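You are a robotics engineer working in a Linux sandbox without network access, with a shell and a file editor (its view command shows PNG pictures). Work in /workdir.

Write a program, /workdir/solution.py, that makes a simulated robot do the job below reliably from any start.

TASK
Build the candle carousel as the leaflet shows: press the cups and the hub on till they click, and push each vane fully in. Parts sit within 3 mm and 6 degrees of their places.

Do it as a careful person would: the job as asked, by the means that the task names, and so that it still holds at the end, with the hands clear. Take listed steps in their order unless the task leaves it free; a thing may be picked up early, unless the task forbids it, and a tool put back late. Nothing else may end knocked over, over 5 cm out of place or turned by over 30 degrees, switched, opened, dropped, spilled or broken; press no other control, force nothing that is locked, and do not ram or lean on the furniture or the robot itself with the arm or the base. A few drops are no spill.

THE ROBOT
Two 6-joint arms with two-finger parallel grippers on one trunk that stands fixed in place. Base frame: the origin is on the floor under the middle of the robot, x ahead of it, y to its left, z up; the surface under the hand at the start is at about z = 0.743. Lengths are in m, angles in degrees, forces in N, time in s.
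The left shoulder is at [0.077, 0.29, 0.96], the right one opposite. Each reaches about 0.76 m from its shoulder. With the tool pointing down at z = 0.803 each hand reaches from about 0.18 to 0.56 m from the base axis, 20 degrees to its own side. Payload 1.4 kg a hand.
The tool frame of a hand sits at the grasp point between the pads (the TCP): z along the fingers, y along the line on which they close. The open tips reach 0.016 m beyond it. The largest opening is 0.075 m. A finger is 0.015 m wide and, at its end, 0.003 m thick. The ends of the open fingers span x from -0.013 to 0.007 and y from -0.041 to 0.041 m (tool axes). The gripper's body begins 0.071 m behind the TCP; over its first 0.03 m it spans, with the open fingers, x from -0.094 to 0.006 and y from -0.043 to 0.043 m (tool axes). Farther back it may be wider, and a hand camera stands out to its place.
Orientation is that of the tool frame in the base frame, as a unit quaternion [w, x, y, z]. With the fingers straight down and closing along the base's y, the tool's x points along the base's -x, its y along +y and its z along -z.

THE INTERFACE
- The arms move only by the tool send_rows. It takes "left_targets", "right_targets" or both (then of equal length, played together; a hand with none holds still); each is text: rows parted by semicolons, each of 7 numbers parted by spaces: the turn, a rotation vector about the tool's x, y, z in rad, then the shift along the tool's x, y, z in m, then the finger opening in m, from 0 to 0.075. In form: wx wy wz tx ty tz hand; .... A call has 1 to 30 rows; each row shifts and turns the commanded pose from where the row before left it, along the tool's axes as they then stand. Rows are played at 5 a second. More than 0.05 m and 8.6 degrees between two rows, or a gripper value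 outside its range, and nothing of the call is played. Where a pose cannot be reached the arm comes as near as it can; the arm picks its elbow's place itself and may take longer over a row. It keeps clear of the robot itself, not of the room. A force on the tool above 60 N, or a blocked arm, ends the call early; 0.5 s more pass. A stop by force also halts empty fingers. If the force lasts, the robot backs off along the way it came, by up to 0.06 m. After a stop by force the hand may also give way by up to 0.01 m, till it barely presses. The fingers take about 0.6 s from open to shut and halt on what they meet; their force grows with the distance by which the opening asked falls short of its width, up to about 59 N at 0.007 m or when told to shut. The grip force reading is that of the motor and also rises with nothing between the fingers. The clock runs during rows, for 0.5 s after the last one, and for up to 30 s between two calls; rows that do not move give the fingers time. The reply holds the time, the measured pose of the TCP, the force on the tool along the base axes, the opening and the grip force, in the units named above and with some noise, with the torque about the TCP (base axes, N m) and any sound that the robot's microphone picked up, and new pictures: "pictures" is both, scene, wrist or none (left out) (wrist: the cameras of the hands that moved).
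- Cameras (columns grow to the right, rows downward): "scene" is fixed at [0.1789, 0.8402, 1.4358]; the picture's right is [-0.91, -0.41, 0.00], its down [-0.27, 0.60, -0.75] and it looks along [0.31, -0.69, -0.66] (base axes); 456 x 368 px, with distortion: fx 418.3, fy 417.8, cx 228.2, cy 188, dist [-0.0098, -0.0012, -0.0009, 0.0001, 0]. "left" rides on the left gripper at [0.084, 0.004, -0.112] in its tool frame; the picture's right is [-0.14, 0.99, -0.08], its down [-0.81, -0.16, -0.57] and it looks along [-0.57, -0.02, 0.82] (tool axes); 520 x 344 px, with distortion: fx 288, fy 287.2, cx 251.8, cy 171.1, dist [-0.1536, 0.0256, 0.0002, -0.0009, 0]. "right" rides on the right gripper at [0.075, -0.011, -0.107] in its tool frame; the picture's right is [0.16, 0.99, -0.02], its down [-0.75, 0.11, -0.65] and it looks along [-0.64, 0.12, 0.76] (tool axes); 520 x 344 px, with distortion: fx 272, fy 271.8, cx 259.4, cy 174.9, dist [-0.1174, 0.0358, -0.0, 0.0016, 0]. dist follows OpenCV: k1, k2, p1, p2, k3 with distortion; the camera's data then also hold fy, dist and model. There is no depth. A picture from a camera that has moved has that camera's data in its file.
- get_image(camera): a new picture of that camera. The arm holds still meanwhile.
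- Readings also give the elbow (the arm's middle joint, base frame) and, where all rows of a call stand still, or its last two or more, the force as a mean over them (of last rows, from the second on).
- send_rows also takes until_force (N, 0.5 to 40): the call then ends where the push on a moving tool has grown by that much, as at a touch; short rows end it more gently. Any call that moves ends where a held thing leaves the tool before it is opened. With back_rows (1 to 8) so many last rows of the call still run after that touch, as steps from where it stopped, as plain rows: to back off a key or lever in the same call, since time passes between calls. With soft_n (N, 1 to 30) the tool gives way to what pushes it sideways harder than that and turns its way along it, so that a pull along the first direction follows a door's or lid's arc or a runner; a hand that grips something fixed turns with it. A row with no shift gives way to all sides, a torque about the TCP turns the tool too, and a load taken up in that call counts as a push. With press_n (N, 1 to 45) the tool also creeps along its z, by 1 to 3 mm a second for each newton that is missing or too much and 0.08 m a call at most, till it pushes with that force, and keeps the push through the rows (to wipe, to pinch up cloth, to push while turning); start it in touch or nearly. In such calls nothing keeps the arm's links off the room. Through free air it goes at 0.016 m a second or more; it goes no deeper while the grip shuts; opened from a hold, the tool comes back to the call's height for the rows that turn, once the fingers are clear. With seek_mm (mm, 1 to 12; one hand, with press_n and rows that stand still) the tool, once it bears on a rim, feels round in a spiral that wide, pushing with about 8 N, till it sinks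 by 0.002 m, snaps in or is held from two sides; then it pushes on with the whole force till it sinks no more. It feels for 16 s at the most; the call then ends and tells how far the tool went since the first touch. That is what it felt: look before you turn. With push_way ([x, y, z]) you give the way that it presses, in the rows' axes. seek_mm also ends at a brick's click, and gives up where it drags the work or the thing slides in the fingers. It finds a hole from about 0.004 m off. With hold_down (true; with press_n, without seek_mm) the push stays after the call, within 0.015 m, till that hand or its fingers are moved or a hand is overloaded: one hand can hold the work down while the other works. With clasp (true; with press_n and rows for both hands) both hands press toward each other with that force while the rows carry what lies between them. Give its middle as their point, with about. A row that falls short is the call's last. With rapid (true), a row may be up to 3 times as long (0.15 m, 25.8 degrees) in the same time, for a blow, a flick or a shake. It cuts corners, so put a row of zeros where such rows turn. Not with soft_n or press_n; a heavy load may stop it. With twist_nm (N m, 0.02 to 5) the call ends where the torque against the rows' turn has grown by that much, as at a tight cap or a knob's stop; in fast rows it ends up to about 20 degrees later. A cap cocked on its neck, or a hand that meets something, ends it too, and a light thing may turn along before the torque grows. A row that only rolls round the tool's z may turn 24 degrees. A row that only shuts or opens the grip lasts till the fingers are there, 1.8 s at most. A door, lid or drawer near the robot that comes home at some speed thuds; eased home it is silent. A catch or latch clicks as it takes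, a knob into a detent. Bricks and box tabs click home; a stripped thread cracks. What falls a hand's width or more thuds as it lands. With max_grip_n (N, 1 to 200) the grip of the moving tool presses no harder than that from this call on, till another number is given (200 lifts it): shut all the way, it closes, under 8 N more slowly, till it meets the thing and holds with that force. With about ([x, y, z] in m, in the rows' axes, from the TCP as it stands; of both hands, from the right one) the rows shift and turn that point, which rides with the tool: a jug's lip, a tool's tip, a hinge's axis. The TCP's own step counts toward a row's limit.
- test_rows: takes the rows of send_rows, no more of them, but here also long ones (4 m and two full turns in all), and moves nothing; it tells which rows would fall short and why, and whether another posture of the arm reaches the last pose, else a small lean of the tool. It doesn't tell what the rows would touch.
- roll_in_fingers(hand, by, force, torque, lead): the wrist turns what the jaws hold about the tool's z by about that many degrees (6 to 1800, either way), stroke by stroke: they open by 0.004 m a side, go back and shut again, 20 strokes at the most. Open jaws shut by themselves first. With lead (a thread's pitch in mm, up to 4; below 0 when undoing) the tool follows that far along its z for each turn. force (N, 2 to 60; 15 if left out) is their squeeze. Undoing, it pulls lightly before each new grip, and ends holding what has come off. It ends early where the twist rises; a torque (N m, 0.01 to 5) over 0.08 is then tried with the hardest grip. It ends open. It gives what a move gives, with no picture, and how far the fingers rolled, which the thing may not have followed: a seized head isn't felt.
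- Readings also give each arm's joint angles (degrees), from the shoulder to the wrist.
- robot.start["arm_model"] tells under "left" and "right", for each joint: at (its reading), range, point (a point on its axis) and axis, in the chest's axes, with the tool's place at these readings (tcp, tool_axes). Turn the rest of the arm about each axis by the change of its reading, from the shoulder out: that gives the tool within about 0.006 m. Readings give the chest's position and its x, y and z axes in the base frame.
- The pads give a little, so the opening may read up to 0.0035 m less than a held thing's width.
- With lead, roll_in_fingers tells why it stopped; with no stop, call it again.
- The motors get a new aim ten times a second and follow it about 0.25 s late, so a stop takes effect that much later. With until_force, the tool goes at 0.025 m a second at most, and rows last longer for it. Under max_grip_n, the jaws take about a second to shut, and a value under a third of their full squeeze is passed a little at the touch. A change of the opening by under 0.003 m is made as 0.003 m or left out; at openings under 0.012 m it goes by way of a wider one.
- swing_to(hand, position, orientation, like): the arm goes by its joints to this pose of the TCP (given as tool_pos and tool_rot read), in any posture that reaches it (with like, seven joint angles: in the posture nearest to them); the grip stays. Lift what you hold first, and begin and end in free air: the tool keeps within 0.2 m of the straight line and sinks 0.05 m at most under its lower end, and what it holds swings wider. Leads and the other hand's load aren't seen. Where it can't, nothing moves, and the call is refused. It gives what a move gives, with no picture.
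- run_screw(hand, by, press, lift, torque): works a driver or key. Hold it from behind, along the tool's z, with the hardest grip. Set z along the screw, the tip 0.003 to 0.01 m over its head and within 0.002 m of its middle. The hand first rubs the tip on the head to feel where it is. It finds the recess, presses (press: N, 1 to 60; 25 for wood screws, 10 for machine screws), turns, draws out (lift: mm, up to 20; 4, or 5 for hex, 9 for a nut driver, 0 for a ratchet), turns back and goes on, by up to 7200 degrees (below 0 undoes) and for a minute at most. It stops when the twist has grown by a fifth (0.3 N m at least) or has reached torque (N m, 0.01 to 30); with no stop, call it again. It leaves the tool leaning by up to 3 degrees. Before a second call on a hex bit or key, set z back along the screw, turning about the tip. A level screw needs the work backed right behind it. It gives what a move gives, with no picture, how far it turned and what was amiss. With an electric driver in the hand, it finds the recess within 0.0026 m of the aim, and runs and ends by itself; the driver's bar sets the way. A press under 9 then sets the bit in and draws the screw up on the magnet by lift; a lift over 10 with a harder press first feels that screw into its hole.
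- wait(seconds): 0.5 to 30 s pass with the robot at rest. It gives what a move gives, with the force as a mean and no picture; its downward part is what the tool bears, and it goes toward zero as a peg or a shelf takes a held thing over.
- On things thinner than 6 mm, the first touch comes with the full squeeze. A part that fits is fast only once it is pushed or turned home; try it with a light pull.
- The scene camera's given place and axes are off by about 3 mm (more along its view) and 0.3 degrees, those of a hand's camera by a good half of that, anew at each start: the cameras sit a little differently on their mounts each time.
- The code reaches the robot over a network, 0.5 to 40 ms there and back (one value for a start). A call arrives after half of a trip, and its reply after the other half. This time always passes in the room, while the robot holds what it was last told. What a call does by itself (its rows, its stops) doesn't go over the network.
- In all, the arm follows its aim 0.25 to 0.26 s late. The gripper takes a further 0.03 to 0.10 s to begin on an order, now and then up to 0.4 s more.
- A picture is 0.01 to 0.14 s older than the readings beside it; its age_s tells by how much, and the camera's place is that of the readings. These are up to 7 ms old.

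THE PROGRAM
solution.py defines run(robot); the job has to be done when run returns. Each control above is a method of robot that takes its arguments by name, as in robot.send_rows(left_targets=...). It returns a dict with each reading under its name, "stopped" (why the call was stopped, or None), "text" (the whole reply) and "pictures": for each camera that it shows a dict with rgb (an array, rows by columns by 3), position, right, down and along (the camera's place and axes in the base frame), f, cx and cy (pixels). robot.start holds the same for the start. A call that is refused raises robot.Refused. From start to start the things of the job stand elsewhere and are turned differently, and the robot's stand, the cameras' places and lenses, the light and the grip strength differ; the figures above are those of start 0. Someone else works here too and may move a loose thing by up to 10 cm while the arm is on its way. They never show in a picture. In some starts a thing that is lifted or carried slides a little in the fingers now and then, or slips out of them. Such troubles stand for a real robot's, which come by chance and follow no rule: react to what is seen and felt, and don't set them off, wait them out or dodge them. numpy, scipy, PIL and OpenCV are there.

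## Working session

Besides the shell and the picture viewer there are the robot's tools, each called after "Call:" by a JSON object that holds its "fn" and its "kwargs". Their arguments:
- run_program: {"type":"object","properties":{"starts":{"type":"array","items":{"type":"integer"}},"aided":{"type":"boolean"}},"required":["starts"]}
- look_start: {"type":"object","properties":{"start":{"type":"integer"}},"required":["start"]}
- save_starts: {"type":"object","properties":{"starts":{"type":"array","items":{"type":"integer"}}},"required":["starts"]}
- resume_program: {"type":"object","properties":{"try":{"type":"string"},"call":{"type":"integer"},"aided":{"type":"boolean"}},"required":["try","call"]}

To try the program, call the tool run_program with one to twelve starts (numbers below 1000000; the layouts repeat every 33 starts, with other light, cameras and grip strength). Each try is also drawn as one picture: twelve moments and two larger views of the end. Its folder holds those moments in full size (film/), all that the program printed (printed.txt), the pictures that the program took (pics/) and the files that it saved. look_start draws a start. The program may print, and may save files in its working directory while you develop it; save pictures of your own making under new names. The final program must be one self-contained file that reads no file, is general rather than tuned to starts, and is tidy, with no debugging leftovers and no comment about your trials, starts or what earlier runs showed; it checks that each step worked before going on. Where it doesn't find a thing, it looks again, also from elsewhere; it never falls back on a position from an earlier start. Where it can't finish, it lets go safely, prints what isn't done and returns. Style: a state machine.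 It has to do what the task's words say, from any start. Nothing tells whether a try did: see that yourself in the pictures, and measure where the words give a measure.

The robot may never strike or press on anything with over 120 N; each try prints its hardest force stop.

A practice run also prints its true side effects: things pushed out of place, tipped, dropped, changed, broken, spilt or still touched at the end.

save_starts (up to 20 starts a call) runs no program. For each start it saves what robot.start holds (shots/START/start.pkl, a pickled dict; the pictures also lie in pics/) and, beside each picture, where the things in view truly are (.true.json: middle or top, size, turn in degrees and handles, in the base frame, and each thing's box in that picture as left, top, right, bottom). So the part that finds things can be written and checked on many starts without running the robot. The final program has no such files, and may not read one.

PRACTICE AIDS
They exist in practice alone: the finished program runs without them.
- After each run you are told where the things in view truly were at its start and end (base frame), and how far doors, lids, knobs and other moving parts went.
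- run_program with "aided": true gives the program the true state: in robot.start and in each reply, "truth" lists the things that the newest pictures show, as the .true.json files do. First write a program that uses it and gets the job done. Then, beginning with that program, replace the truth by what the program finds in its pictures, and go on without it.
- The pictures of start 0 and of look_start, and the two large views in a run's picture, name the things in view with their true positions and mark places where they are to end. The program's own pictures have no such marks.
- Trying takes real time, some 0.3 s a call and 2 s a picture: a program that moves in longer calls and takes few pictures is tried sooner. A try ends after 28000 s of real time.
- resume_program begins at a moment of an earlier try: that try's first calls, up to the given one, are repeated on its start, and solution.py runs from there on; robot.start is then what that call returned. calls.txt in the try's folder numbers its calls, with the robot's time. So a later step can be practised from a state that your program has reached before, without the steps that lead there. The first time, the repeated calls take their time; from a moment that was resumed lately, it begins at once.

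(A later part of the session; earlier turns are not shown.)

```bash
cd /workdir && cat src/i_task.py; cat dev/hook.py
```

```text
# ---------------------------------------------------------------------------
# The state machine. Each state is a method that returns the next state.
# ---------------------------------------------------------------------------

PATIENCE = 10
MOST_JOBS = 110
MOST_TOURS = 4
MOST_AUDITS = 4


class Builder:
    def __init__(self, robot):
        self.bench = Bench(robot)
        self.planner = Planner(self.bench)
        self.job, self.arm, self.part = None, None, None
        self.seat, self.spin, self.watched = None, None, []
        self.setbacks, self.jobs, self.misses, self.tours, self.audits = 0, 0, 0, 0, 0
        self.slack = []

    def run(self):
        state = self.survey
        while state:
            try:
                state = state()
            except Setback as setback:
                print(f"Setback in '{state.__name__}': {setback}")
                self.setbacks += 1
                state = None if state == self.finish else self.recover if self.setbacks < PATIENCE + 3 else self.finish
        undone = [f"{count} x {kind} not fitted" for kind, count in self.bench.undone().items()]
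        undone += [f"{len(self.slack)} x vane not fully in"] if self.slack else []
        print(f"Not done: {', '.join(undone)}." if undone else "The carousel is built.")

    def go_on(self):
        return self.carry if self.arm and self.arm.held else self.choose

    # Looking and choosing

    def survey(self):
        bench = self.bench
        self.tours += 1
        if self.tours > MOST_TOURS:
            self.setbacks = max(self.setbacks, PATIENCE)
            return self.go_on()
        overview = Overview(bench.tour(8 * DEG * (self.tours > 1)))
        if bench.foot:
            bench.find_foot(overview)
        else:
            bench.get_bearings(overview)
        if not bench.foot or bench.foot in bench.astray():
            return self.survey
        for kind, fitting in FITTINGS.items():
            while len(bench.all(kind)) < fitting.count and bench.trace(kind, overview):
                pass
        bench.unseen_height = 0.0
        return self.go_on()

    def search(self):
        """Find a part that is not where it was, with the hands kept above it wherever it may be."""
        bench, part, views = self.bench, self.bench.astray()[0], []
        place = np.array([*part.middle()[:2], bench.table])
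        bench.unseen_height = np.ptp(np.concatenate([member.skin() for member in part.family()])[:, 2])
        if part is bench.foot:
            self.planner.site = None
        else:
            bench.parts.remove(part)
        for arm in bench.arms:
            bench.rise(arm, max(bench.table + bench.unseen_height + 0.05 - arm.tool[2, 3], 0))
        for arm in bench.nearest_arms(place):
            views += bench.look_around(arm, place, 0.3, (60, 60, 60))
            overview = Overview(views, place[:2] - 0.25, place[:2] + 0.25)
            bench.miss(part)
            if bench.find_foot(overview) if part is bench.foot else bench.trace(part.kind, overview):
                bench.unseen_height = 0.0
                return self.search if bench.astray() else self.go_on()
        return self.survey

    def choose(self):
        bench = self.bench
        kind = next(iter(bench.undone()), None)
        self.jobs += 1
        if self.jobs > MOST_JOBS or self.setbacks >= PATIENCE:
            return self.finish
        if bench.astray():
            return self.search
        if not kind and not self.slack:
            return self.audit
        if not self.slack and not bench.loose(kind):
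            return self.survey
        self.planner.whim = min(0.3 * self.setbacks, 1.0)
        self.job = self.planner.prod(self.slack) if self.slack else self.planner.next_job(kind)
        if self.job is None:
            bench.miss((self.slack or bench.loose(kind))[0])
            raise Setback(f"no way to fit a {kind or 'vane'}")
        self.arm, self.part = self.job.arm, self.job.part
        self.seat, self.misses, self.watched = self.job.goal if self.job.manner == "carry" else None, 0, []
        return self.prod if self.job.manner == "prod" else self.approach

    # Taking and moving a part

    def approach(self):
        bench, arm, part, grip = self.bench, self.arm, self.part, self.job.grip
        bench.rest(arm.other)
        arm.spread()
        views = bench.look_at(arm, (part.pose @ grip.tool)[:3, 3], distance=0.22) if not part.seat else []
        bench.confirm(part, views, 4)
        arm.opening = grip.opening
        bench.move(arm, part.pose @ grip.tool @ BACK)
        views.append(bench.look(arm))
        bench.confirm(part, views, 3)
        arm.glide(part.pose @ grip.tool @ between(np.eye(4), BACK, 0.4))
        views.append(arm.look())
        bench.confirm(part, views, 2)
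        arm.settle(part.pose @ grip.tool)
        return self.rake if self.job.manner == "rake" else self.grasp

    def grasp(self):
        arm, part = self.arm, self.part
        if self.job.grip.sink:
            arm.glide(nudged(part.pose @ self.job.grip.tool, -self.job.grip.sink * EZ), 2 * MM)
        arm.shut(self.job.grip.squeeze)
        if not -5.5 * MM < arm.width - self.job.grip.width < 4 * MM or self.empty():
            self.bench.miss(part)
            raise Setback(f"the fingers did not close on the {part.kind} as they should")
        arm.held, arm.hold = part, inverse(arm.tool) @ part.pose
        return self.lift if self.job.manner == "carry" else self.slide

    def empty(self):
        return self.arm.width < 0.3 * self.job.grip.width

    def slide(self):
        arm = self.arm
        arm.follow(arm.calibration.posture(line(self.part.pose, self.job.goal, 6 * MM) @ inverse(arm.hold))[0])
        arm.settle(self.job.goal @ inverse(arm.hold), 2 * MM, 3)
        return self.release

    def rake(self):
        stroke, end = self.job.goal
        goal = nudged(self.arm.tool, stroke + HOOK_ROOM * unit(stroke))
        self.arm.glide(nudged(goal, 8 * MM * unit(stroke)), 5 * MM)
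        self.part.pose = end
        return self.release

    def prod(self):
        bench, arm, vane, start = self.bench, self.arm, self.part, self.part.pose @ self.job.grip.tool
        self.slack.remove(vane)
        bench.rest(arm.other)
        arm.opening = 0.0
        bench.move(arm, start @ BACK)
        arm.settle(start, 2 * MM)
        arm.glide(nudged(start, self.job.goal), 1.5 * MM)
        arm.glide(nudged(start, self.job.goal + 15 * MM * vane.seat.outward), 1.5 * MM)
        vane.pose = vane.seat.pose
        self.withdraw(arm)
        return self.choose if self.slack else self.audit

    def lift(self):
        self.arm.glide(nudged(self.arm.tool, 20 * MM * EZ), 6 * MM)
        self.bench.rise(self.arm, 0.07)
        return self.carry

    def check_hold(self, views):
        """See how the part sits in the fingers; it may have slid or turned between the pads."""
        arm, part = self.arm, self.part
        if self.empty():
            raise Setback(f"the {part.kind} has left the fingers")
        trials = []
        for shift, doubt in ((0, 2), (0, 6), (-18, 6), (-36, 6)):
            trial = Part(part.kind, nudged(part.pose, shift * MM * EZ), part.scale)
            ways = freedoms((doubt, 1.5, doubt), (1.5, doubt, 1.5), axes=arm.tool[:3, :3])
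            trials.append((0.04 * len(trials) - fit({trial: ways}, views, self.bench.besides(part))[0], trial))
        part.pose = cheapest(trials).pose
        arm.hold = inverse(arm.tool) @ part.pose

    def carry(self):
        bench, arm, part = self.bench, self.arm, self.part
        self.check_hold([bench.look(arm)])
        bench.rest(arm.other)
        space, grips = bench.space(arm), [self.job.grip._replace(tool=inverse(arm.hold), cost=0)]
        cost, _, self.spin = seating(space, self.seat, grips)
        if cost >= NEVER or self.misses > 3 or self.setbacks >= PATIENCE:
            ways = [(extra, berth, *seating(space, berth, grips)) for extra, berth in self.planner.berths(part, arm, arm)]
            way = cheapest((extra + cost, (berth, spin)) for extra, berth, cost, _, spin in ways)
            if not way:
                raise Setback(f"no place for the {part.kind}")
            self.seat, self.spin = way
        else:
            bench.check()
        bench.move(arm, self.over_seat(self.seat.depth + HOVER))
        return self.sight if self.seat.base else self.set_down

    def set_down(self):
        self.check_hold([self.arm.look()])
        self.arm.settle(self.over_seat(10 * MM), 2 * MM)
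        self.arm.glide(self.over_seat(-3 * MM), 2 * MM)
        return self.release

    # Fitting it

    def over_seat(self, out):
        """The tool's pose with the part this far out of its seat."""
        return nudged(self.seat.pose @ self.spin, out * self.seat.outward) @ inverse(self.arm.hold)

    def way_left(self):
        return self.seat.way_left(self.part)

    def sight(self):
        bench, arm, base = self.bench, self.arm, self.seat.base
        views = [bench.look(arm)]
        bench.check()
        watching = bench.look_at(arm.other, self.seat.entrance, views + self.watched[-1:], 0.17, 25 * DEG)
        self.watched += watching
        views += watching
        self.check_hold(views)
        if base.kind == "hub" or self.part.kind == "fir":
            follow_turn(base, views, bench.besides(base))
        if fit({base: freedoms((3, 3, 2), (0, 0, 2))}, views, bench.besides(base), 1.5 * MM)[0] < 0.3:
            bench.miss(base)
        bench.check()
        return self.align

    def measure(self, doubt):
        """Fit the part and its base to the pictures of both hands. Tells how well the worse of them shows."""
        arm, part = self.arm, self.part
        views = [arm.look()] + ([arm.other.look()] if self.watched else [])
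        ways = {self.seat.base: freedoms((doubt, doubt, 1), (0, 0, doubt)), part: freedoms([doubt] * 3, [doubt] * 3)}
        scores = fit(ways, views, self.bench.parts + self.bench.arms, 1.5 * MM)
        arm.hold = inverse(arm.tool) @ part.pose if arm.held else arm.hold
        return min(scores)

    def align(self):
        for clearance in (12, 5, 4, 4):
            self.arm.settle(self.over_seat(self.seat.depth + clearance * MM), (0.6 + 0.1 * clearance) * MM, 3)
            expected = self.part.place - self.seat.mouth
            if self.measure(1.5) < 0.25:
                raise Setback(f"the {self.part.kind} does not show over its seat")
            if clearance < 10 and length(self.part.place - self.seat.mouth - expected) < 1.2 * MM:
                break
        self.arm.settle(self.over_seat(self.seat.depth + 3 * MM), 0.6 * MM)
        self.arm.sounds = ""
        return self.insert_vane if self.part.kind == "vane" else self.insert

    def insert(self):
        out = self.seat.depth + 3 * MM
        while out > 0 and self.way_left() < out + 3 * MM:
            out -= 2 * MM if out > self.seat.depth - 4 * MM else min(6 * MM, out)
            self.arm.glide(self.over_seat(out), 2 * MM)
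        return self.press

    def is_home(self):
        if FITTINGS[self.part.kind].clicks:
            return "snap" in self.arm.sounds or "click" in self.arm.sounds
        return self.way_left() < 2.5 * MM

    def work_in(self, force):
        """Push on the part, and rock it if that is not enough. Tells how far it went."""
        arm, before = self.arm, self.way_left()
        steady = min(force, arm.lasting_push(arm.posture))
        surge = np.interp(range(10), (3, 5, 6, 8), (steady, force, force, steady))
        for forces, rocking in (([steady] * 3, 0), (surge, 0.3 if force > 7 else 0.15), ([steady] * 2, 0)):
            arm.push(self.over_seat(max(self.way_left() + GIVE * steady, 0)), forces, rocking)
            if self.is_home() and not rocking:
                break
        return before - self.way_left()

    def press(self):
        self.pressing = True
        if FITTINGS[self.part.kind].clicks:
            self.watched = []
            self.bench.rest(self.arm.other)
        for force in (5, 12, 20, 28, 35, 42, 48, 54) if FITTINGS[self.part.kind].clicks else (4, 7):
            while self.work_in(force) > 5 * MM and not self.is_home():
                pass
            if self.is_home():
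                self.arm.ease()
                return self.release
        self.arm.ease()
        return self.back_out

    def insert_vane(self):
        for out in (self.seat.depth - 7 * MM, -3 * MM):
            self.arm.glide(self.over_seat(out), 1.5 * MM)
            self.measure(3)
            if self.way_left() > max(out, 0) + 5 * MM:
                return self.back_out
        self.arm.glide(self.over_seat(self.way_left() + MM), 1.5 * MM)
        return self.release

    def back_out(self):
        print(f"The {self.part.kind} did not go home; trying again.")
        self.misses += 1
        self.arm.glide(nudged(self.arm.tool, (self.seat.depth + HOVER - self.way_left()) * self.seat.outward), 2 * MM)
        return self.sight if self.misses < 4 else self.carry

    def release(self):
        self.let_go(self.arm)
        return self.inspect if self.seat and self.seat.base else self.review

    def let_go(self, arm):
        arm.held = None
        if arm.opening == 0 and arm.width > 2 * MM:
            arm.fingers(arm.width + min(self.job.grip.room + MM, 14 * MM))
        self.withdraw(arm)

    def withdraw(self, arm):
        for share in (1, 0.6, 0.3):
            away = arm.tool @ between(np.eye(4), BACK, share)
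            if arm.reaches(away, 0):
                arm.glide(away, 6 * MM)
                return

    # Checking

    def review(self):
        """See where a part has come to stand that was set down, slid or turned."""
        bench, arm, part = self.bench, self.arm, self.part
        if self.seat:
            part.pose = self.seat.pose @ self.spin
        views = [arm.look()]
        arm.spread()
        views += bench.look_at(arm, part.middle(), views, 0.22, 35 * DEG)
        follow_turn(part, views, bench.parts)
        bench.confirm(part, views, 4)
        return self.choose

    def inspect(self):
        """See whether the part has stayed in its seat with the fingers off it."""
        part, seat = self.part, self.seat
        part.pose = seat.pose @ self.spin
        if self.measure(2.5) < 0.3:
            self.bench.miss(part)
            raise Setback(f"the {part.kind} did not stay in its place")
        if self.way_left() > 4 * MM and part.kind in ("candle", "spindle", "fir") and self.misses < 4:
            return self.regrip
        part.seat, seat.part, part.pose = seat, part, seat.pose @ self.spin
        self.setbacks, self.tours, self.audits = 0, 1, 0
        print(f"A {part.kind} is fitted.")
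        return self.audit if part.kind == "vane" and len(seat.base.riders()) > 2 else self.choose

    def regrip(self):
        arm = self.arm
        arm.settle(self.part.pose @ inverse(arm.hold))
        arm.shut(self.job.grip.squeeze)
        arm.held = self.part
        return self.back_out

    def audit(self):
        """Look the whole carousel over. The vanes sit loosely, and work on the others may have shaken them outward."""
        bench, views = self.bench, []
        hub = bench.all("hub")[0]
        for arm in bench.arms:
            views += bench.look_around(arm, hub.place - 0.03 * EZ, 0.3, (70, 35))
        at = hub.pose
        follow_turn(hub.seat.base, views, bench.parts)
        hub.pose = at
        follow_turn(hub, views, bench.parts)
        for part in hub.riders() + [part for part in bench.all("candle") + bench.all("fir") if part.seat]:
            if (follow_creep(part, views, bench.parts) if part.kind == "vane" else bench.likeness(part, views)) < 0.3:
                bench.unseat(part)
        ways = {vane: freedoms((2, 1, 1), (1, 1, 1), axes=vane.pose[:3, :3]) for vane in hub.riders()}
        fit({hub: freedoms((2, 2, 1.5), (0.5, 0.5, 1)), **ways}, views, bench.parts)
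        self.slack = [vane for vane in ways if vane.seat.way_left(vane) > (8 if bench.undone() else 2) * MM]
        self.audits += 1
        bench.check()
        return self.choose if bench.undone() or self.slack and self.audits < MOST_AUDITS else self.finish

    # Setbacks and the end

    def recover(self):
        bench, arm = self.bench, self.arm
        for each in bench.arms:
            each.relax()
        if arm and arm.held and self.empty():
            bench.miss(arm.held)
            arm.held = None
        if arm and arm.held and self.seat:
            self.misses += 1
            if length(self.part.place - self.seat.mouth) < self.seat.depth + 15 * MM:
                arm.glide(nudged(arm.tool, (self.seat.depth + HOVER - self.way_left()) * self.seat.outward), 4 * MM)
        elif arm:
            self.arm = None
            self.let_go(arm)
        return self.survey if not bench.foot else self.search if bench.astray() else self.go_on()

    def finish(self):
        for arm in self.bench.arms:
            if arm.held:
                arm.relax()
                self.let_go(arm)
        for arm in self.bench.arms:
            self.bench.rest(arm)


def run(robot):
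    Builder(robot).run()


import pickle, time, sys, traceback
np.set_printoptions(precision=1, suppress=True, linewidth=200)
OUT = open('dev.txt', 'w'); VF = open('views.pkl', 'wb'); NOW = dict(t=0, calls=0, views=0)
def say(*a): _print(*a, file=OUT, flush=True)
_print = print
def print(*a): _print(*a); say('##', *a)
def snapshot(B): return [(p.kind, p.pose, p.scale, p.seat and (B.parts.index(p.seat.base), p.seat.base.seats.index(p.seat))) for p in B.parts]
def vanes(T):
    T = T.get('things') if isinstance(T, dict) else T
    if not T: return
    at = lambda t: np.array(t['centre']) * 1000
    c = [at(t) for t in T if 'hub' in t['name']] or [at(t) for t in T if 'spindle' in t['name']]; V = [at(t) - c[0] for t in T if c and 'vane' in t['name'] and at(t)[2] > 900 and length((at(t) - c[0])[:2]) < 85]
    if len(V) >= 4:
        for _ in range(3):
            V = np.array(V); h = np.arctan2(V[:, 1], V[:, 0]); r = length(V[:, :2]); e = wrap(h - h[0], 60 * DEG)
            V = V - [*np.linalg.lstsq(np.c_[-np.sin(h), np.cos(h), r], e * r, rcond=None)[0][:2], 0]
        V = list(V)
    if V: say('      true vanes t%.0f' % NOW['t'], 'hub' * any('hub' in t['name'] for t in T), *['%.0f:%.1f' % (heading(v) / DEG, length(v[:2]) - 65.6 * NOW['B'].bench.scale) for v in sorted(V, key=heading)])
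def look(self):
    self.stay(1); r = self.robot.get_image(camera=self.side); v = View(r['pictures'][self.side], self); v.truth = r.get('truth'); vanes(v.truth); v.number = NOW['views']; NOW['views'] += 1; NOW['calls'] += 1
    d = {k: x for k, x in v.__dict__.items() if k not in ('colour', 'free', 'calibration', 'rgb')}; d['side'] = self.side; d['parts'] = snapshot(NOW['B'].bench)
    d['other'] = (self.other.tool, self.other.width); pickle.dump(d, VF); VF.flush(); return v
Arm.look = look
_call = Arm._call
def call(self, name, **a):
    r = _call(self, name, **a); NOW['t'] = r['time_s']; NOW['calls'] += 1
    odd = {k: v for k, v in r.items() if k not in self.robot.start and 'mean' not in k and 'allow' not in k and k not in ('truth', 'stops so far')}
    if odd: say('   !!', r['time_s'], odd)
    return r
Arm._call = call
_fit = fit
def fit(doubts, views, *a, **k):
    who = sys._getframe(1).f_code.co_name; before = [p.pose for p in doubts]; s = _fit(doubts, views, *a, **k)
    if who in ('confirm', 'measure', 'sight', 'check_hold', 'audit') or (who == 'likeness' and s[0] < 0.36 and sys._getframe(3).f_code.co_name in ('confirm', 'look')) or (who == 'find_standing' and NOW['views'] > 28):
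        say('      fit', who, [v.number for v in views], *['%s %.2f %s %s' % (p.kind, x, (p.pose - b)[:3, 3] * 1000, rotvec_of(p.pose @ inverse(b)) / DEG) for p, b, x in zip(doubts, before, s)])
    return s
_push = Arm.push
def push(self, at, forces, rocking=0.0):
    _push(self, at, forces, rocking); say('      push %.0f %.1f left %.1f' % (max(forces), rocking, NOW['B'].way_left() * 1000), self.force)
Arm.push = push
_follow_turn = follow_turn
def follow_turn(part, views, others):
    b = part.pose; _follow_turn(part, views, others)
    if part.seats: say('      turn', part.kind, '%.1f' % (rotvec_of(part.pose @ inverse(b))[2] / DEG))
def wrap_state(name):
    f = getattr(Builder, name)
    def g(self):
        NOW['B'] = self; B = self.bench
        if name == 'choose':
            pickle.dump(dict(parts=snapshot(B), cals={a.side: a.calibration.values for a in B.arms}, site=self.planner.site, **{k: getattr(B, k) for k in ('clutter', 'table', 'scale', 'borders', 'rails')}), open('state_%d.pkl' % NOW['calls'], 'wb'))
        n = f(self); x = ''
        if name == 'choose' and n == self.approach:
            j = self.job; T = j.part.pose @ j.grip.tool; G = j.goal.pose if j.manner == 'carry' else T if j.goal is None else j.goal[1] if j.manner == 'rake' else j.goal
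            x = 'JOB %s %s %s %s -> %s%s pitch %.0f cost %.1f' % (j.manner, j.arm.side, j.part.kind, j.part.place * 1000, G[:3, 3] * 1000, ' turn %.0f' % (rotvec_of(G @ inverse(j.part.pose))[2] / DEG) if j.manner == 'slide' else '', np.arccos(np.clip(-T[2, 2], -1, 1)) / DEG, j.grip.cost)
        elif name == 'grasp': x = 'width %.1f of %.1f' % (self.arm.width * 1000, self.job.grip.width * 1000)
        elif name == 'approach': x = 'miss %s' % ((inverse(self.part.pose @ self.job.grip.tool) @ self.arm.tool)[:3, 3] * 1000)
        elif name == 'audit': x = str(np.array([p.seat.way_left(p) for p in B.all('vane')]) * 1000) + str(np.array([heading(p.seat.outward) for p in B.all('vane')]) / DEG)
        elif name in ('search', 'survey'): x = 'parts %d' % len(B.parts)
        elif name == 'carry': D = self.arm.hold @ self.job.grip.tool; x = 'hold %s %s' % ((carry(D, PINCH) - PINCH) * 1000, rotvec_of(D) / DEG)
        elif name in ('sight', 'align', 'insert', 'press', 'insert_vane'): x = rel(self)
        say(('' if name == 'choose' else '  ') + name, 't%.0f c%d' % (NOW['t'], NOW['calls']), x); return n
    g.__name__ = name; setattr(Builder, name, g)
def rel(b):
    S = b.seat.pose @ b.spin; D = inverse(S) @ b.part.pose; R = np.eye(3) if b.part.kind == 'vane' else S[:3, :3]
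    return 'rel %s %s' % (R @ D[:3, 3] * 1000, R @ rotvec_of(D) / DEG)
_measure = Builder.measure
def measure(self, *a): s = _measure(self, *a); say('    seen', rel(self)); return s
Builder.measure = measure
for name in 'survey search choose approach grasp slide lift carry set_down sight align insert press insert_vane back_out release review inspect recover finish audit rake prod regrip'.split():
    if hasattr(Builder, name): wrap_state(name)
def resume(robot, path):
    S = pickle.load(open('/workdir/runs/' + path, 'rb')); robot.start['pictures'] = {s: robot.get_image(camera=s)['pictures'][s] for s in SIDES}; b = NOW['B'] = Builder(robot); B = b.bench
    for A in B.arms: A.calibration.adopt(S['cals'][A.side]); A.opening = min(A.width, WIDE_OPEN)
    B.parts = [Part(*p[:3]) for p in S['parts']]; b.planner.site = S['site']; b.tours = 1; B.foot = B.all('foot')[0]; B.unseen_height = 0.0
    for p, q in zip(B.parts, S['parts']):
        if q[3]: p.seat = B.parts[q[3][0]].seats[q[3][1]]; p.seat.part = p
    for k in ('clutter', 'table', 'scale', 'borders', 'rails'): setattr(B, k, S[k])
    survey = b.survey
    def first(): b.survey = survey; return b.choose
    b.survey = first; return b
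```

```bash
cd /workdir && ls runs | tail -50 | tr '\n' ' '; df -h /workdir | tail -1; du -sh runs; grep -n -B25 -A25 "Setback" runs/*_start74/dev.txt | head -120
```

```text
025_start1 025_start3 026_start3 027_start3 028_start3 029_start3 030_start3 031_start3 032_start0 032_start1 032_start2 032_start3 032_start9 033_start9 034_start43 034_start44 034_start45 034_start46 034_start47 034_start48 034_start49 034_start50 034_start51 034_start52 034_start53 034_start54 035_start41 035_start44 036_start68 036_start71 036_start74 036_start79 036_start80 036_start86 036_start91 036_start98 037_start71 038_start71 039_start71 040_start71 041_start71 042_start71 043_start71 044_start71 045_start71 046_start71 047_start0 047_start1 047_start3 047_start4 /dev/vda        252G  4.4G   77G   6% /
2.9G	runs
124-      push 12 0.3 left 5.3 [ 1.  -0.8  9.8]
125-      push 12 0.0 left 5.1 [-0.4  1.1  9.9]
126-      push 20 0.0 left 2.5 [-0.8 -0.5 15.7]
127-      push 20 0.3 left 2.1 [-0.2 -0.7 15.9]
128-      push 20 0.0 left 2.1 [ 0.9  0.4 17.4]
129-   !! 356.9 {'heard': 'snap'}
130-      push 28 0.0 left -3.4 [ 0.8  0.8 20.7]
131-  press t359 c297 rel [-1.5  0.3  1.3] [-0.5  0.6  0.3]
132-  release t363 c299 
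133-      fit measure [71, 72] foot 0.76 [-0.1  0.8 -0.3] [ 0.  -0.  -0.3] cup 0.56 [-0.   1.5 -0. ] [ 4.4 -2.9  0.1]
134-    seen rel [0.2 0.3 0.3] [ 4.4 -2.9  0.4]
135-## A cup is fitted.
136-  inspect t364 c303 
137-choose t364 c303 JOB carry left cup [581.7  59.1 730.9] -> [486.8  28.5 750.2] pitch 29 cost 0.0
138-      fit confirm [73] cup 0.67 [ 0.1 -0.6  0.1] [0. 0. 0.]
139-      fit confirm [73, 74] cup 0.66 [ 0.5 -0.5 -0.4] [0. 0. 0.]
140-      fit confirm [73, 74, 75] cup 0.63 [ 0.3 -0.3 -0.3] [0. 0. 0.]
141-  approach t380 c315 miss [ 0.1  0.5 -0.7]
142-  grasp t382 c316 width 22.8 of 22.4
143-  lift t385 c318 
144-      fit check_hold [76] cup 0.56 [0.4 1.2 0.9] [-0.1 -0.4  0.1]
145-      fit check_hold [76] cup 0.56 [0.3 1.2 1.1] [-0.1 -0.4  0.2]
146-      fit check_hold [76] cup 0.58 [-1.6  2.8 20. ] [2.8 2.7 0.1]
147-      fit check_hold [76] cup 0.19 [-0.5  0.9  7.6] [ 0.6  1.8 -0.2]
148-  carry t389 c321 hold [-0.4  0.8 -0.3] [-0.1 -0.4  0. ]
149:## Setback in 'sight': no free way for the right arm
150-  recover t410 c325 
151-      fit check_hold [78] cup 0.61 [-0.   0.5 -0.2] [-0.2  0.2  0.2]
152-      fit check_hold [78] cup 0.62 [ 0.   0.6 -0.2] [-0.2  0.4  0.3]
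153-      fit check_hold [78] cup 0.62 [-1.7 -0.8 18.6] [-2.5  2.9 -0.1]
154-      fit check_hold [78] cup 0.22 [4.3 3.2 2.7] [-0.8  0.7 -0.1]
155-  carry t419 c329 hold [-0.7  1.2  0.1] [-0.1 -0.1 -0.1]
156-      fit check_hold [79, 80] cup 0.62 [0.2 0.7 0.2] [ 0.6 -1.6 -0.1]
157-      fit check_hold [79, 80] cup 0.62 [0.2 0.8 0.3] [ 0.6 -1.6 -0.2]
158-      fit check_hold [79, 80] cup 0.30 [-1.2 -1.5  6.2] [-6.4  4.8 -0.1]
159-      fit check_hold [79, 80] cup 0.25 [0.9 4.3 8.2] [ 2.4  0.3 -0.1]
160-      fit sight [79, 80] foot 0.77 [ 1.3 -0.1 -0. ] [-0.  -0.   0.1]
161-  sight t445 c335 rel [-0.4  1.8 38.2] [ 0.7 -1.7 -0.2]
162-      fit measure [81, 82] foot 0.79 [ 0.2 -0.1 -0.3] [-0.   0.   0.1] cup 0.64 [-0.8  0.5  0.5] [ 0.5 -0.1 -0.1]
163-    seen rel [-1.4  0.3 18.9] [ 0.5  0.1 -0.2]
164-      fit measure [83, 84] foot 0.81 [-0.2  0.2 -0.2] [-0.  -0.  -0.1] cup 0.65 [-0.2 -0.3  0.5] [-1.6  0.4  0.2]
165-    seen rel [ 0.4  0.1 11.6] [-1.2  0.2  0.3]
166-  align t455 c350 rel [-0.3  0.2  9.2] [ 0.1 -0.1  0. ]
167-  insert t457 c353 rel [-0.1 -0.6  7.8] [-0.1 -0.1 -0. ]
168-      push 5 0.0 left 6.3 [-4.5  1.9  3.3]
169-      push 5 0.1 left 5.4 [-2.3  0.6  5. ]
170-      push 5 0.0 left 5.1 [ 2.1 -0.6  5.3]
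171-      push 12 0.0 left 2.9 [-3.2  0.4  9.4]
172-      push 12 0.3 left 2.7 [ 6.2 -2.1 11.5]
173-      push 12 0.0 left 2.3 [-1.1  1.4 11.8]
174-   !! 467.3 {'left hand out of reach, approached as far as the arm can': 'row 1 (row 1: the arm would meet the other arm; short by 0.011 m and 2.0 degrees)'}
175:## Setback in 'press': left hand out of reach, approached as far as the arm can
176-  recover t471 c363 
177-      fit likeness [85] foot 0.25 [-1.1  1.4  2.1] [-1.2 -1.7  0.4]
178-      fit check_hold [85] cup 0.61 [ 0.3 -0.8 -1.7] [ 1.1  0.5 -0.1]
179-      fit check_hold [85] cup 0.60 [ 0.1 -1.1 -2.1] [ 1.2  0.5 -0.2]
180-      fit check_hold [85] cup 0.49 [-0.  -1.7 15.2] [ 3.3 -2.1 -0.1]
181-      fit check_hold [85] cup 0.23 [2.7 0.7 2.2] [ 0.6 -0.6  0. ]
182:## Setback in 'carry': no free way for the right arm
183-  recover t495 c368 
184-      fit likeness [86] foot 0.17 [0.1 0.8 1.4] [0.2 0.5 0.1]
185-      fit check_hold [86] cup 0.59 [-0.  -0.6 -0.9] [-0.2  0.4  0.1]
186-      fit check_hold [86] cup 0.59 [-0.1 -0.8 -1.1] [-0.1  0.4  0. ]
187-      fit check_hold [86] cup 0.55 [ 0.7 -0.4 16.8] [ 2.6 -1.3  0.1]
188-      fit check_hold [86] cup 0.20 [ 0.1 -1.   2.7] [-9.2  4.4  0.6]
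189-  carry t510 c373 hold [-1.   0.8  1.7] [-0.3  0.3  0.1]
190-      fit likeness [87] foot 0.15 [-0.2  0.3  0.3] [-0.2  0.7 -0.1]
191:## Setback in 'sight': a foot is not where it was
192-  recover t513 c378 
193-   !! 521.2 {'heard': 'thud'}
194-      fit likeness [88] foot 0.02 [-0.3  0.1 -0.1] [-0.3 -0.3  0. ]
195-      fit likeness [88] vane 0.34 [-0.3  0.1 -0.3] [ 0.3  0.6 -0.5]
196-      fit likeness [88] vane 0.15 [1.7 0.2 1.9] [ 1.   0.1 -0.9]
197-      fit likeness [89] foot 0.03 [ 0.3  0.1 -0.2] [ 0.6 -0.5  0. ]
198-      fit likeness [89] vane 0.23 [-0.7  0.1 -0.1] [-0.4 -0.4 -0.7]
199-      fit likeness [89] vane 0.14 [-0.3  0.2 -0. ] [-0.5 -0.1 -0.2]
200-      fit likeness [90] foot 0.02 [-0.  -0.2  0.1] [-0.1  0.2 -0. ]
201-      fit likeness [91] foot 0.03 [-0.3  0.4 -0.1] [-0.3 -0.4 -0. ]
202-      fit likeness [92] foot 0.02 [-0.2  0.2 -0.1] [ 0.1 -0.1  0. ]
203-      fit likeness [92] vane 0.26 [-0.4 -0.3 -0.4] [ 0.9  0.7 -0.5]
204-      fit likeness [92] vane 0.04 [0.  0.2 0. ] [-0.1  0.1 -0. ]
205-      fit likeness [92] vane 0.07 [-0.3  0.1 -0.4] [ 0.3 -0.2 -0.4]
206-      fit likeness [93] foot 0.03 [-0.7 -0.3  0.2] [ 0.1 -1.   0. ]
207-  search t570 c400 parts 20
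208-      fit find_standing [107, 102, 106, 99, 98, 120, 111] foot 0.14 [-1.5  8.6  0.3] [0. 0. 0.]
209-      fit find_standing [107, 102, 106, 99, 98, 120, 111] foot 0.17 [1.6 2.2 0.9] [ 0.   0.  -0.7]
210-      fit find_standing [119, 97, 96, 118, 114, 116, 109] foot 0.13 [ 0.7 -0.6  0.5] [0. 0. 0.]
211-      fit find_standing [119, 97, 96, 118, 114, 116, 109] foot 0.20 [ 2.2 -0.1  0.9] [0. 0. 0.]
212-      fit find_standing [97, 96, 119, 118, 98, 99, 117] foot 0.15 [3.2 0.  1.6] [0. 0. 0.]
213-      fit find_standing [97, 96, 119, 118, 98, 99, 117] foot 0.15 [0.5 0.  0.2] [ 0.   0.  -1.2]
214-      fit find_standing [97, 119, 96, 118, 94, 98, 117] foot 0.13 [ 4.9 -1.6 -1.7] [0. 0. 0.]
215-      fit find_standing [97, 119, 96, 118, 94, 98, 117] foot 0.22 [ 1.7 -1.5  0.5] [ 0.   0.  -4.1]
216-      fit find_standing [119, 97, 96, 118, 98, 114, 116] foot 0.17 [ 2.8  0.6 -1.3] [0. 0. 0.]
```

```bash
cd /workdir/dev && cat lib.py ed.py pl.py pv.py ff.py drops.py tv.py x3.py
```

```text
import glob, pickle, sys, time, json
for f in sorted(glob.glob('/workdir/src/*.py')): exec(compile(open(f).read(), f, 'exec'))
from mont import mont
np.set_printoptions(precision=2, suppress=True, linewidth=200)
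class FakeArm: pass
def read_tool(r, side):
    q = r[side + '_tool_rot']; return pose(r[side + '_tool_pos'], Rotation.from_quat(q[1:] + q[:1]).as_rotvec())
def old_views(run, cals, tags=('cal',)):
    V = []; prev = {s: np.zeros(6) for s in SIDES}
    for tag, side, cp, cR, r in pickle.load(open(f'/workdir/runs/{run}/log.pkl', 'rb')):
        if side is None or side + '_tool_pos' not in r: continue
        a = FakeArm(); a.read_tool = read_tool(r, side); a.angles = posture_for(side, a.read_tool)[0]; a.play = np.clip((a.angles - prev[side]) / 0.005, -1, 1); prev[side] = a.angles
        if tag in tags and r['pictures']:
            a.width = r[side + '_gripper_width']; a.calibration = cals[side]
            v = View(r['pictures'][side], a); v.truth = r.get('truth'); v.side = side; V.append(v)
    return V
def truth(s): return json.load(open(f'/workdir/shots/{s}/pics/000_scene.true.json'))['things']
def plane_image(v, origin, right, up, x0, x1, y0, y1, res, grid=None):
    X, Y = np.meshgrid(np.arange(x0, x1, res), np.arange(y1, y0, -res))
    uv = v.project(origin + X[..., None] * right + Y[..., None] * up).astype(np.float32)
    im = cv2.remap(v.rgb, uv, None, cv2.INTER_CUBIC)[..., ::-1].copy()
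    if grid:
        for x in np.arange(np.ceil(x0 / grid), x1 / grid):
            for y in np.arange(np.ceil(y0 / grid), y1 / grid):
                cv2.circle(im, (int(round((x * grid - x0) / res)), int(round((y1 - y * grid) / res))), 2 if x == 0 or y == 0 else 1, (255, 255, 0) if (x % 2 == 0 and y % 2 == 0) else (255, 0, 0), -1)
    return im
def overlay(v, parts, others=(), crop=None, zoom=3, size=None):
    im = cv2.resize(v.rgb[..., ::-1], None, fx=zoom, fy=zoom, interpolation=cv2.INTER_CUBIC); allp = []
    for p in parts:
        px = outline_of(p, v, [*parts, *others])[1]; allp.append(px)
        for q in (px + 0.5) * zoom - 0.5: cv2.circle(im, tuple(np.round(q * 16).astype(int)), 14, (255, 255, 0), -1, cv2.LINE_AA, 4)
    if crop and len(allp[0]):
        a = np.maximum(allp[0].min(0) - crop, 0).astype(int) * zoom; b = (allp[0].max(0) + crop).astype(int) * zoom; im = im[a[1]:b[1], a[0]:b[0]]
    if size: s = min(size[0] / im.shape[1], size[1] / im.shape[0]); im = cv2.resize(im, None, fx=s, fy=s, interpolation=cv2.INTER_AREA if s < 1 else cv2.INTER_CUBIC)
    return im[::-1, ::-1].copy()
def load_cals(s):
    cal = pickle.load(open('/workdir/tmp/cal2.pkl', 'rb')); cals = {k: Calibration(k) for k in SIDES}
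    for k in SIDES: cals[k].adopt(cal[s][k])
    return cals
def load(run):
    D = pickle.load(open(f'/workdir/runs/{run}/dev.pkl', 'rb')); cals = {k: Calibration(k) for k in SIDES}
    for k in SIDES: cals[k].adopt(D['cals'][k])
    class Lazy(dict):
        def __len__(s): return len(D['views'])
        def __missing__(s, i):
            v = View.__new__(View); v.__dict__.update(D['views'][i]); v.calibration = cals[v.side]
            v.colour = np.sqrt(cv2.GaussianBlur(v.rgb.astype(np.float32) ** 2, (0, 0), 0.7)); v.locate(); v.free = v._beside_hand(); s[i] = v; return v
    D['calibrations'] = cals
    return Lazy(), D
class FakeRobot:
    class Refused(Exception): pass
    def __init__(self, s):
        self.start = pickle.load(open(f'/workdir/shots/{s}/start.pkl', 'rb')); self.T = {k: read_tool(self.start, k) for k in SIDES}; self.w = {k: .075 for k in SIDES}; self.rows = 0
    def reply(self):
        r = dict(self.start)
        for k, T in self.T.items():
            x, y, z, w = Rotation.from_matrix(T[:3, :3]).as_quat(); r[k + '_tool_pos'] = list(T[:3, 3]); r[k + '_tool_rot'] = [w, x, y, z]; r[k + '_gripper_width'] = self.w[k]
        return r
    def swing_to(self, **k): return self.reply()
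    def send_rows(self, **a):
        for k in SIDES:
            for row in a.get(k + '_targets', '').split(';'):
                if row: v = np.array(row.split(), float); self.T[k] = self.T[k] @ pose(v[3:6], v[:3]); self.w[k] = v[6]; self.rows += 1
        return self.reply()
def fake_bench(s):
    S = pickle.load(open(f'/workdir/tmp/scene{s}.pkl', 'rb')); B = Bench(FakeRobot(s))
    for A in B.arms: A.calibration.adopt(S['cals'][A.side])
    B.parts = [Part(*p) for p in S['parts']]; B.foot = B.parts[0]; B.unseen_height = 0; B.table = B.parts[0].place[2]; B.scale = B.parts[0].scale
    for A in B.arms: B.rest(A)
    return B
def scene(run):
    s = int(run.split('start')[1]); V, D = load(run); S = pickle.load(open(f'/workdir/tmp/scene{s}.pkl', 'rb'))
    for k in SIDES: D['calibrations'][k].adopt(S['cals'][k])
    return [V[i] for i in range(min(len(V), 28))], [Part(*p) for p in S['parts']], S
class Run:
    """Views of a run made with dev/hook.py: R[i] is a View with .parts as believed before it was taken."""
    def __init__(s, run):
        s.dir = f'/workdir/runs/{run}'; s.meta = []; f = open(s.dir + '/views.pkl', 'rb')
        while True:
            try: s.meta.append(pickle.load(f))
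            except EOFError: break
        s.files = sorted(glob.glob(s.dir + '/pics/*.png'), key=lambda p: int(p.split('/')[-1].split('_')[0]))
        st = sorted(glob.glob(s.dir + '/state_*.pkl'), key=lambda p: int(p.split('_')[-1][:-4])); s.S = pickle.load(open(st[0], 'rb')) if st else None
        s.cals = {k: Calibration(k) for k in SIDES}
        if st:
            for k in SIDES: s.cals[k].adopt(s.S['cals'][k])
        s.cache = {}
    def __len__(s): return len(s.meta)
    def __getitem__(s, i):
        if isinstance(i, slice): return [s[k] for k in range(*i.indices(len(s)))]
        if i not in s.cache:
            v = View.__new__(View); v.__dict__.update(s.meta[i]); v.calibration = s.cals[v.side]
            v.rgb = cv2.imdecode(v.png, 1) if hasattr(v, 'png') else cv2.imread(s.files[i + len(s.files) - len(s.meta)])[..., ::-1].copy()
            v.colour = np.sqrt(cv2.GaussianBlur(v.rgb.astype(np.float32) ** 2, (0, 0), 0.7))
            if i < 28: v.locate()
            v.free = v._beside_hand(); s.cache[i] = v
        return s.cache[i]
    def parts(s, i): return parts_of(s.meta[i]['parts'])
def parts_of(snap):
    P = [Part(*p[:3]) for p in snap]
    for p, q in zip(P, snap):
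        if q[3]: p.seat = P[q[3][0]].seats[q[3][1]]; p.seat.part = p
    return P
def sub(f,a,b):
    f='/workdir/src/'+[n for n in __import__('os').listdir('/workdir/src') if n.startswith(f+'_')][0]
    s=open(f).read(); assert s.count(a)==1,(f,a,s.count(a)); open(f,'w').write(s.replace(a,b))
def cut(f,a,b,new):
    """replace from the start of a up to (not including) b; b=None: to the end"""
    f='/workdir/src/'+[n for n in __import__('os').listdir('/workdir/src') if n.startswith(f+'_')][0]
    s=open(f).read(); assert s.count(a)==1,(f,a,s.count(a)); i=s.index(a); j=len(s) if b is None else s.index(b,i+1); open(f,'w').write(s[:i]+new+s[j:])
from lib import *
def bench_of(s):
    S = pickle.load(open(f'/workdir/tmp/scene{s}.pkl', 'rb')); B = Bench(FakeRobot(s%33))
    for A in B.arms: A.calibration.adopt(S['cals'][A.side])
    B.parts = [Part(*p) for p in S['parts']]; B.foot = B.parts[0]; B.unseen_height = 0; B.table = B.parts[0].place[2]; B.scale = B.parts[0].scale; B.map_surroundings(S['marks'])
    return B
def pitch(T): return np.arccos(np.clip(-T[2,2],-1,1))/DEG
def play(s,B,P):
    t=time.time(); out=[]
    for n in range(70):
        if not B.undone(): break
        j=P.next_job(next(iter(B.undone())))
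        if j is None: out.append('STUCK %s'%[p.place[:2] for p in B.loose(next(iter(B.undone())))]); break
        tag=j.arm.side[0].upper()+j.part.kind[:3]+'%d'%round(pitch(j.grip.tool))
        if j.manner=='carry':
            c,_,sp=seating(B.space(j.arm,[j.part],True),j.goal,[j.grip]); j.part.pose=j.goal.pose@sp
            if j.goal.base: j.part.seat=j.goal; j.goal.part=j.part
            out.append(('' if j.goal.base else '>')+tag+(':%.1f'%c if c>1 else ''))
        else:
            if j.manner=='rake': j=j._replace(goal=j.goal[1])
            D=j.goal@inverse(j.part.pose); out.append('[%s %s%d]'%(tag,'r' if not j.grip.opening else '',round(length(j.goal[:3,3]-j.part.place)*1000+rotvec_of(D)[2]/DEG))); j.part.pose=j.goal
    print(s,P.site,'n',n,'%ds'%(time.time()-t),' '.join(out),flush=True)
    if not B.undone():
        V=B.all('vane'); o=[]
        while V:
            j=P.prod(V)
            if not j or j.manner!='prod': o.append('SPIN' if j else 'STUCK'); break
            V.remove(j.part); o.append('%s%d:%.1f'%(j.arm.side[0],pitch(j.part.pose@j.grip.tool)+.5,j.grip.cost))
        print('   prods',*o)
if __name__=='__main__':
  for s in map(int,sys.argv[1:]): B=bench_of(s); play(s,B,Planner(B))
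from pl import *
# vane phase only, on scenes made from the truth files of all layouts
def vane_bench(s):
    T=truth(s); V=[t for t in T if 'vane' in t['name']]; F=[t for t in T if 'foot' in t['name']][0]; k=V[0]['size'][0]*10
    B=Bench(FakeRobot(s)); B.table=V[0]['centre'][2]-16*MM; B.scale=k; B.unseen_height=0; B.foot=Part('foot',pose([*F['centre'][:2],B.table]),k)
    B.parts=[B.foot]+[Part('vane',pose(t['centre'],EZ*t['yaw']*DEG)@pose(-0.05*k*EX),k) for t in V]
    B.parts+=[Part(n,pose([*t['centre'][:2],B.table]),k) for t in T for n in ('cup','fir','spindle','red candle') if n in t['name'] for n in [n.split()[-1]]]
    B.map_surroundings(np.random.rand(20,3)+5); P=Planner(B); P.site=P.choose_site(); B.foot.pose=pose([*P.site,B.table]); B.parts=B.parts[:7]
    for kind in list(FITTINGS)[:-1]:
        for seat in B.free_seats(kind): p=Part(kind,seat.pose,k); p.seat=seat; seat.part=p; B.parts.append(p)
    return B,P
if __name__=='__main__':
  for s in map(int,sys.argv[1:]): play(s,*vane_bench(s))
from drops import *
for r in sys.argv[1:]:
    extra=[]; ims=[]; lab=[]
    for R,kind,at,i,new in drops('047_start'+r):
        if kind=='vane' and not new: continue
        V=R[i:i+6]; known=R.parts(i)+extra; t=time.time()
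        f=find_fallen(kind,Overview(V,at[:2]-.25,at[:2]+.25),R.S['table'],R.S['scale'],known); sc,tr=find_fallen.scores; extra+=f
        if not sc: print(r,i,kind,'none'); continue
        p=tr[np.argmax(sc)]; other=[s for s,q in zip(sc,tr) if q.pose[:3,2]@p.pose[:3,2]<0.9 or length(q.middle()-p.middle())>.01]
        print(r,i,kind,'%.2f next %.2f tilt %.0f h %.0f %ds'%(max(sc),max(other+[0]),tilt_of(p.pose)/DEG,(p.skin()[:,2].min()-R.S['table'])*1000,time.time()-t),[(t['tilt'],round(length(t['centre']-p.middle())*1000)) for t in new],flush=True)
        v=nearest_views(V,p.middle(),1)
        if v: ims.append(overlay(v[0],[p],known,12,4,(200,160))); lab.append('%s:%d %.2f'%(r,i,max(sc)))
    pickle.dump((ims,lab),open('/workdir/tmp/ff%s.pkl'%r,'wb'))
from lib import *
import re
def things(v):
    T=v['truth'] if isinstance(v,dict) else v.truth; return (T.get('things') if isinstance(T,dict) else T) or []
def kind_of(t): return t['name'].split()[-1]
def drops(run):
    R=Run(run); L=open(R.dir+'/dev.txt').read(); out=[]
    for m in re.finditer(r'DROP (\w+) \[(.*?)\] first view (\d+)',L):
        kind,at,i=m[1],np.array(m[2].split(),float)*MM,int(m[3])
        old=[t for k in range(i) for t in things(R.meta[k]) if kind_of(t)==kind]
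        new={tuple(t['centre']):t for k in range(i,min(i+6,len(R))) for t in things(R.meta[k]) if kind_of(t)==kind and not any(length(np.subtract(t['centre'],o['centre']))<2*MM for o in old)}
        out.append((R,kind,at,i,list(new.values())))
    return out
if __name__=='__main__':
  D=[(d,r) for r in sys.argv[1:] for d in drops(r)]
  for (R,kind,at,i,new),r in sorted(D,key=lambda d:d[0][1]):
    print(r[4:],i,kind,'from h %.0f'%((at[2]-R.S['table'])*1000),*['| moved %.0f tilt %d low %.0f'%(length(t['centre'][:2]-at[:2])*1000,t['tilt'],(t['foot_top_z'][0]-R.S['table'])*1000) for t in new])
import sys,re
for run in sys.argv[1:]:
    print('==',run); last=None; acc=[]
    for l in open(f'/workdir/runs/{run}/dev.txt'):
        if 'true vanes' in l:
            cur=re.sub(r' t\d+','',l.split('vanes')[1]).replace('hub','h').strip()
            if cur!=last: print(' '.join(acc[-7:]),'=>',cur); acc=[]
            last=cur
        elif 'JOB' in l: w=l.split('JOB')[1].split(); acc.append('|'+w[0]+':'+w[2])
        elif l.strip() in ('grasped','turned') or l.startswith('## S'): acc.append(l.strip()[:50])
        elif re.match(r'  [a-z]',l) and l.split()[0] not in ('approach','grasp','lift','review','inspect','slide','rake'): acc.append(l.split()[0])

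def run(robot):
    b = NOW['B'] = Builder(robot); B = b.bench; b.survey(); B.check = lambda: None; rnd = np.random.default_rng(int(B.foot.place[0] * 1e6))
    b.planner.site = B.foot.place[:2]; pickle.dump(dict(parts=snapshot(B), cals={a.side: a.calibration.values for a in B.arms}, site=b.planner.site, **{k: getattr(B, k) for k in ('clutter', 'table', 'scale', 'borders', 'rails')}), open('state_0.pkl', 'wb'))
    P = B.loose('cup') + B.loose('candle')[:3] + B.loose('fir', 'hub') + sorted(B.loose('vane'), key=lambda v: v.place[0])[:2]
    for part in [P[i] for i in rnd.permutation(len(P))] + B.loose('spindle'):
        A = None
        try:
            job = cheapest((g.cost, Job('carry', A, part, g, None)) for A in B.arms for g in b.planner.pickings(A, part))
            if not job: continue
            A = job.arm; b.job, b.arm, b.part, b.seat = job, A, part, None; b.approach(); b.grasp(); b.lift()
            z = {'cup': .06, 'candle': .08, 'fir': .09, 'hub': .2, 'vane': .2, 'spindle': .11}[part.kind]
            at = B.foot.place + unit((shoulder(A.side) - B.foot.place) * (1, 1, 0)) * rnd.uniform(0.06, 0.1) + z * EZ
            seat = Seat(part.kind, None, nudged(part.pose, at - part.place)); cost, _, spin = seating(B.space(A), seat, [job.grip._replace(tool=inverse(A.hold))])
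            if cost < NEVER:
                way = B.space(A).route(A.posture, A.calibration.posture(seat.pose @ spin @ inverse(A.hold))[0]); n = len(way) if rnd.random() < 0.4 else rnd.integers(1, len(way) + 1)
                A.follow(way[:n])
            place = np.array([*part.middle()[:2], B.table]); say('DROP', part.kind, part.middle() * 1000, 'first view', NOW['views']); A.held = None; A.fingers(A.width + 8 * MM); A.stay(10); B.parts.remove(part)
            B.unseen_height = 0.07; views = []
            for arm in sorted(B.arms, key=lambda arm: length(place - shoulder(arm.side))):
                B.rest(arm.other); arm.spread()
                for _ in range(3): views += B.look_at(arm, place, views, 0.3, 60 * DEG)
        except Setback as e:
            say(e)
            if A: A.relax(); A.held = None; A.fingers(0.06); b.withdraw(A)
        B.unseen_height = 0.0
```

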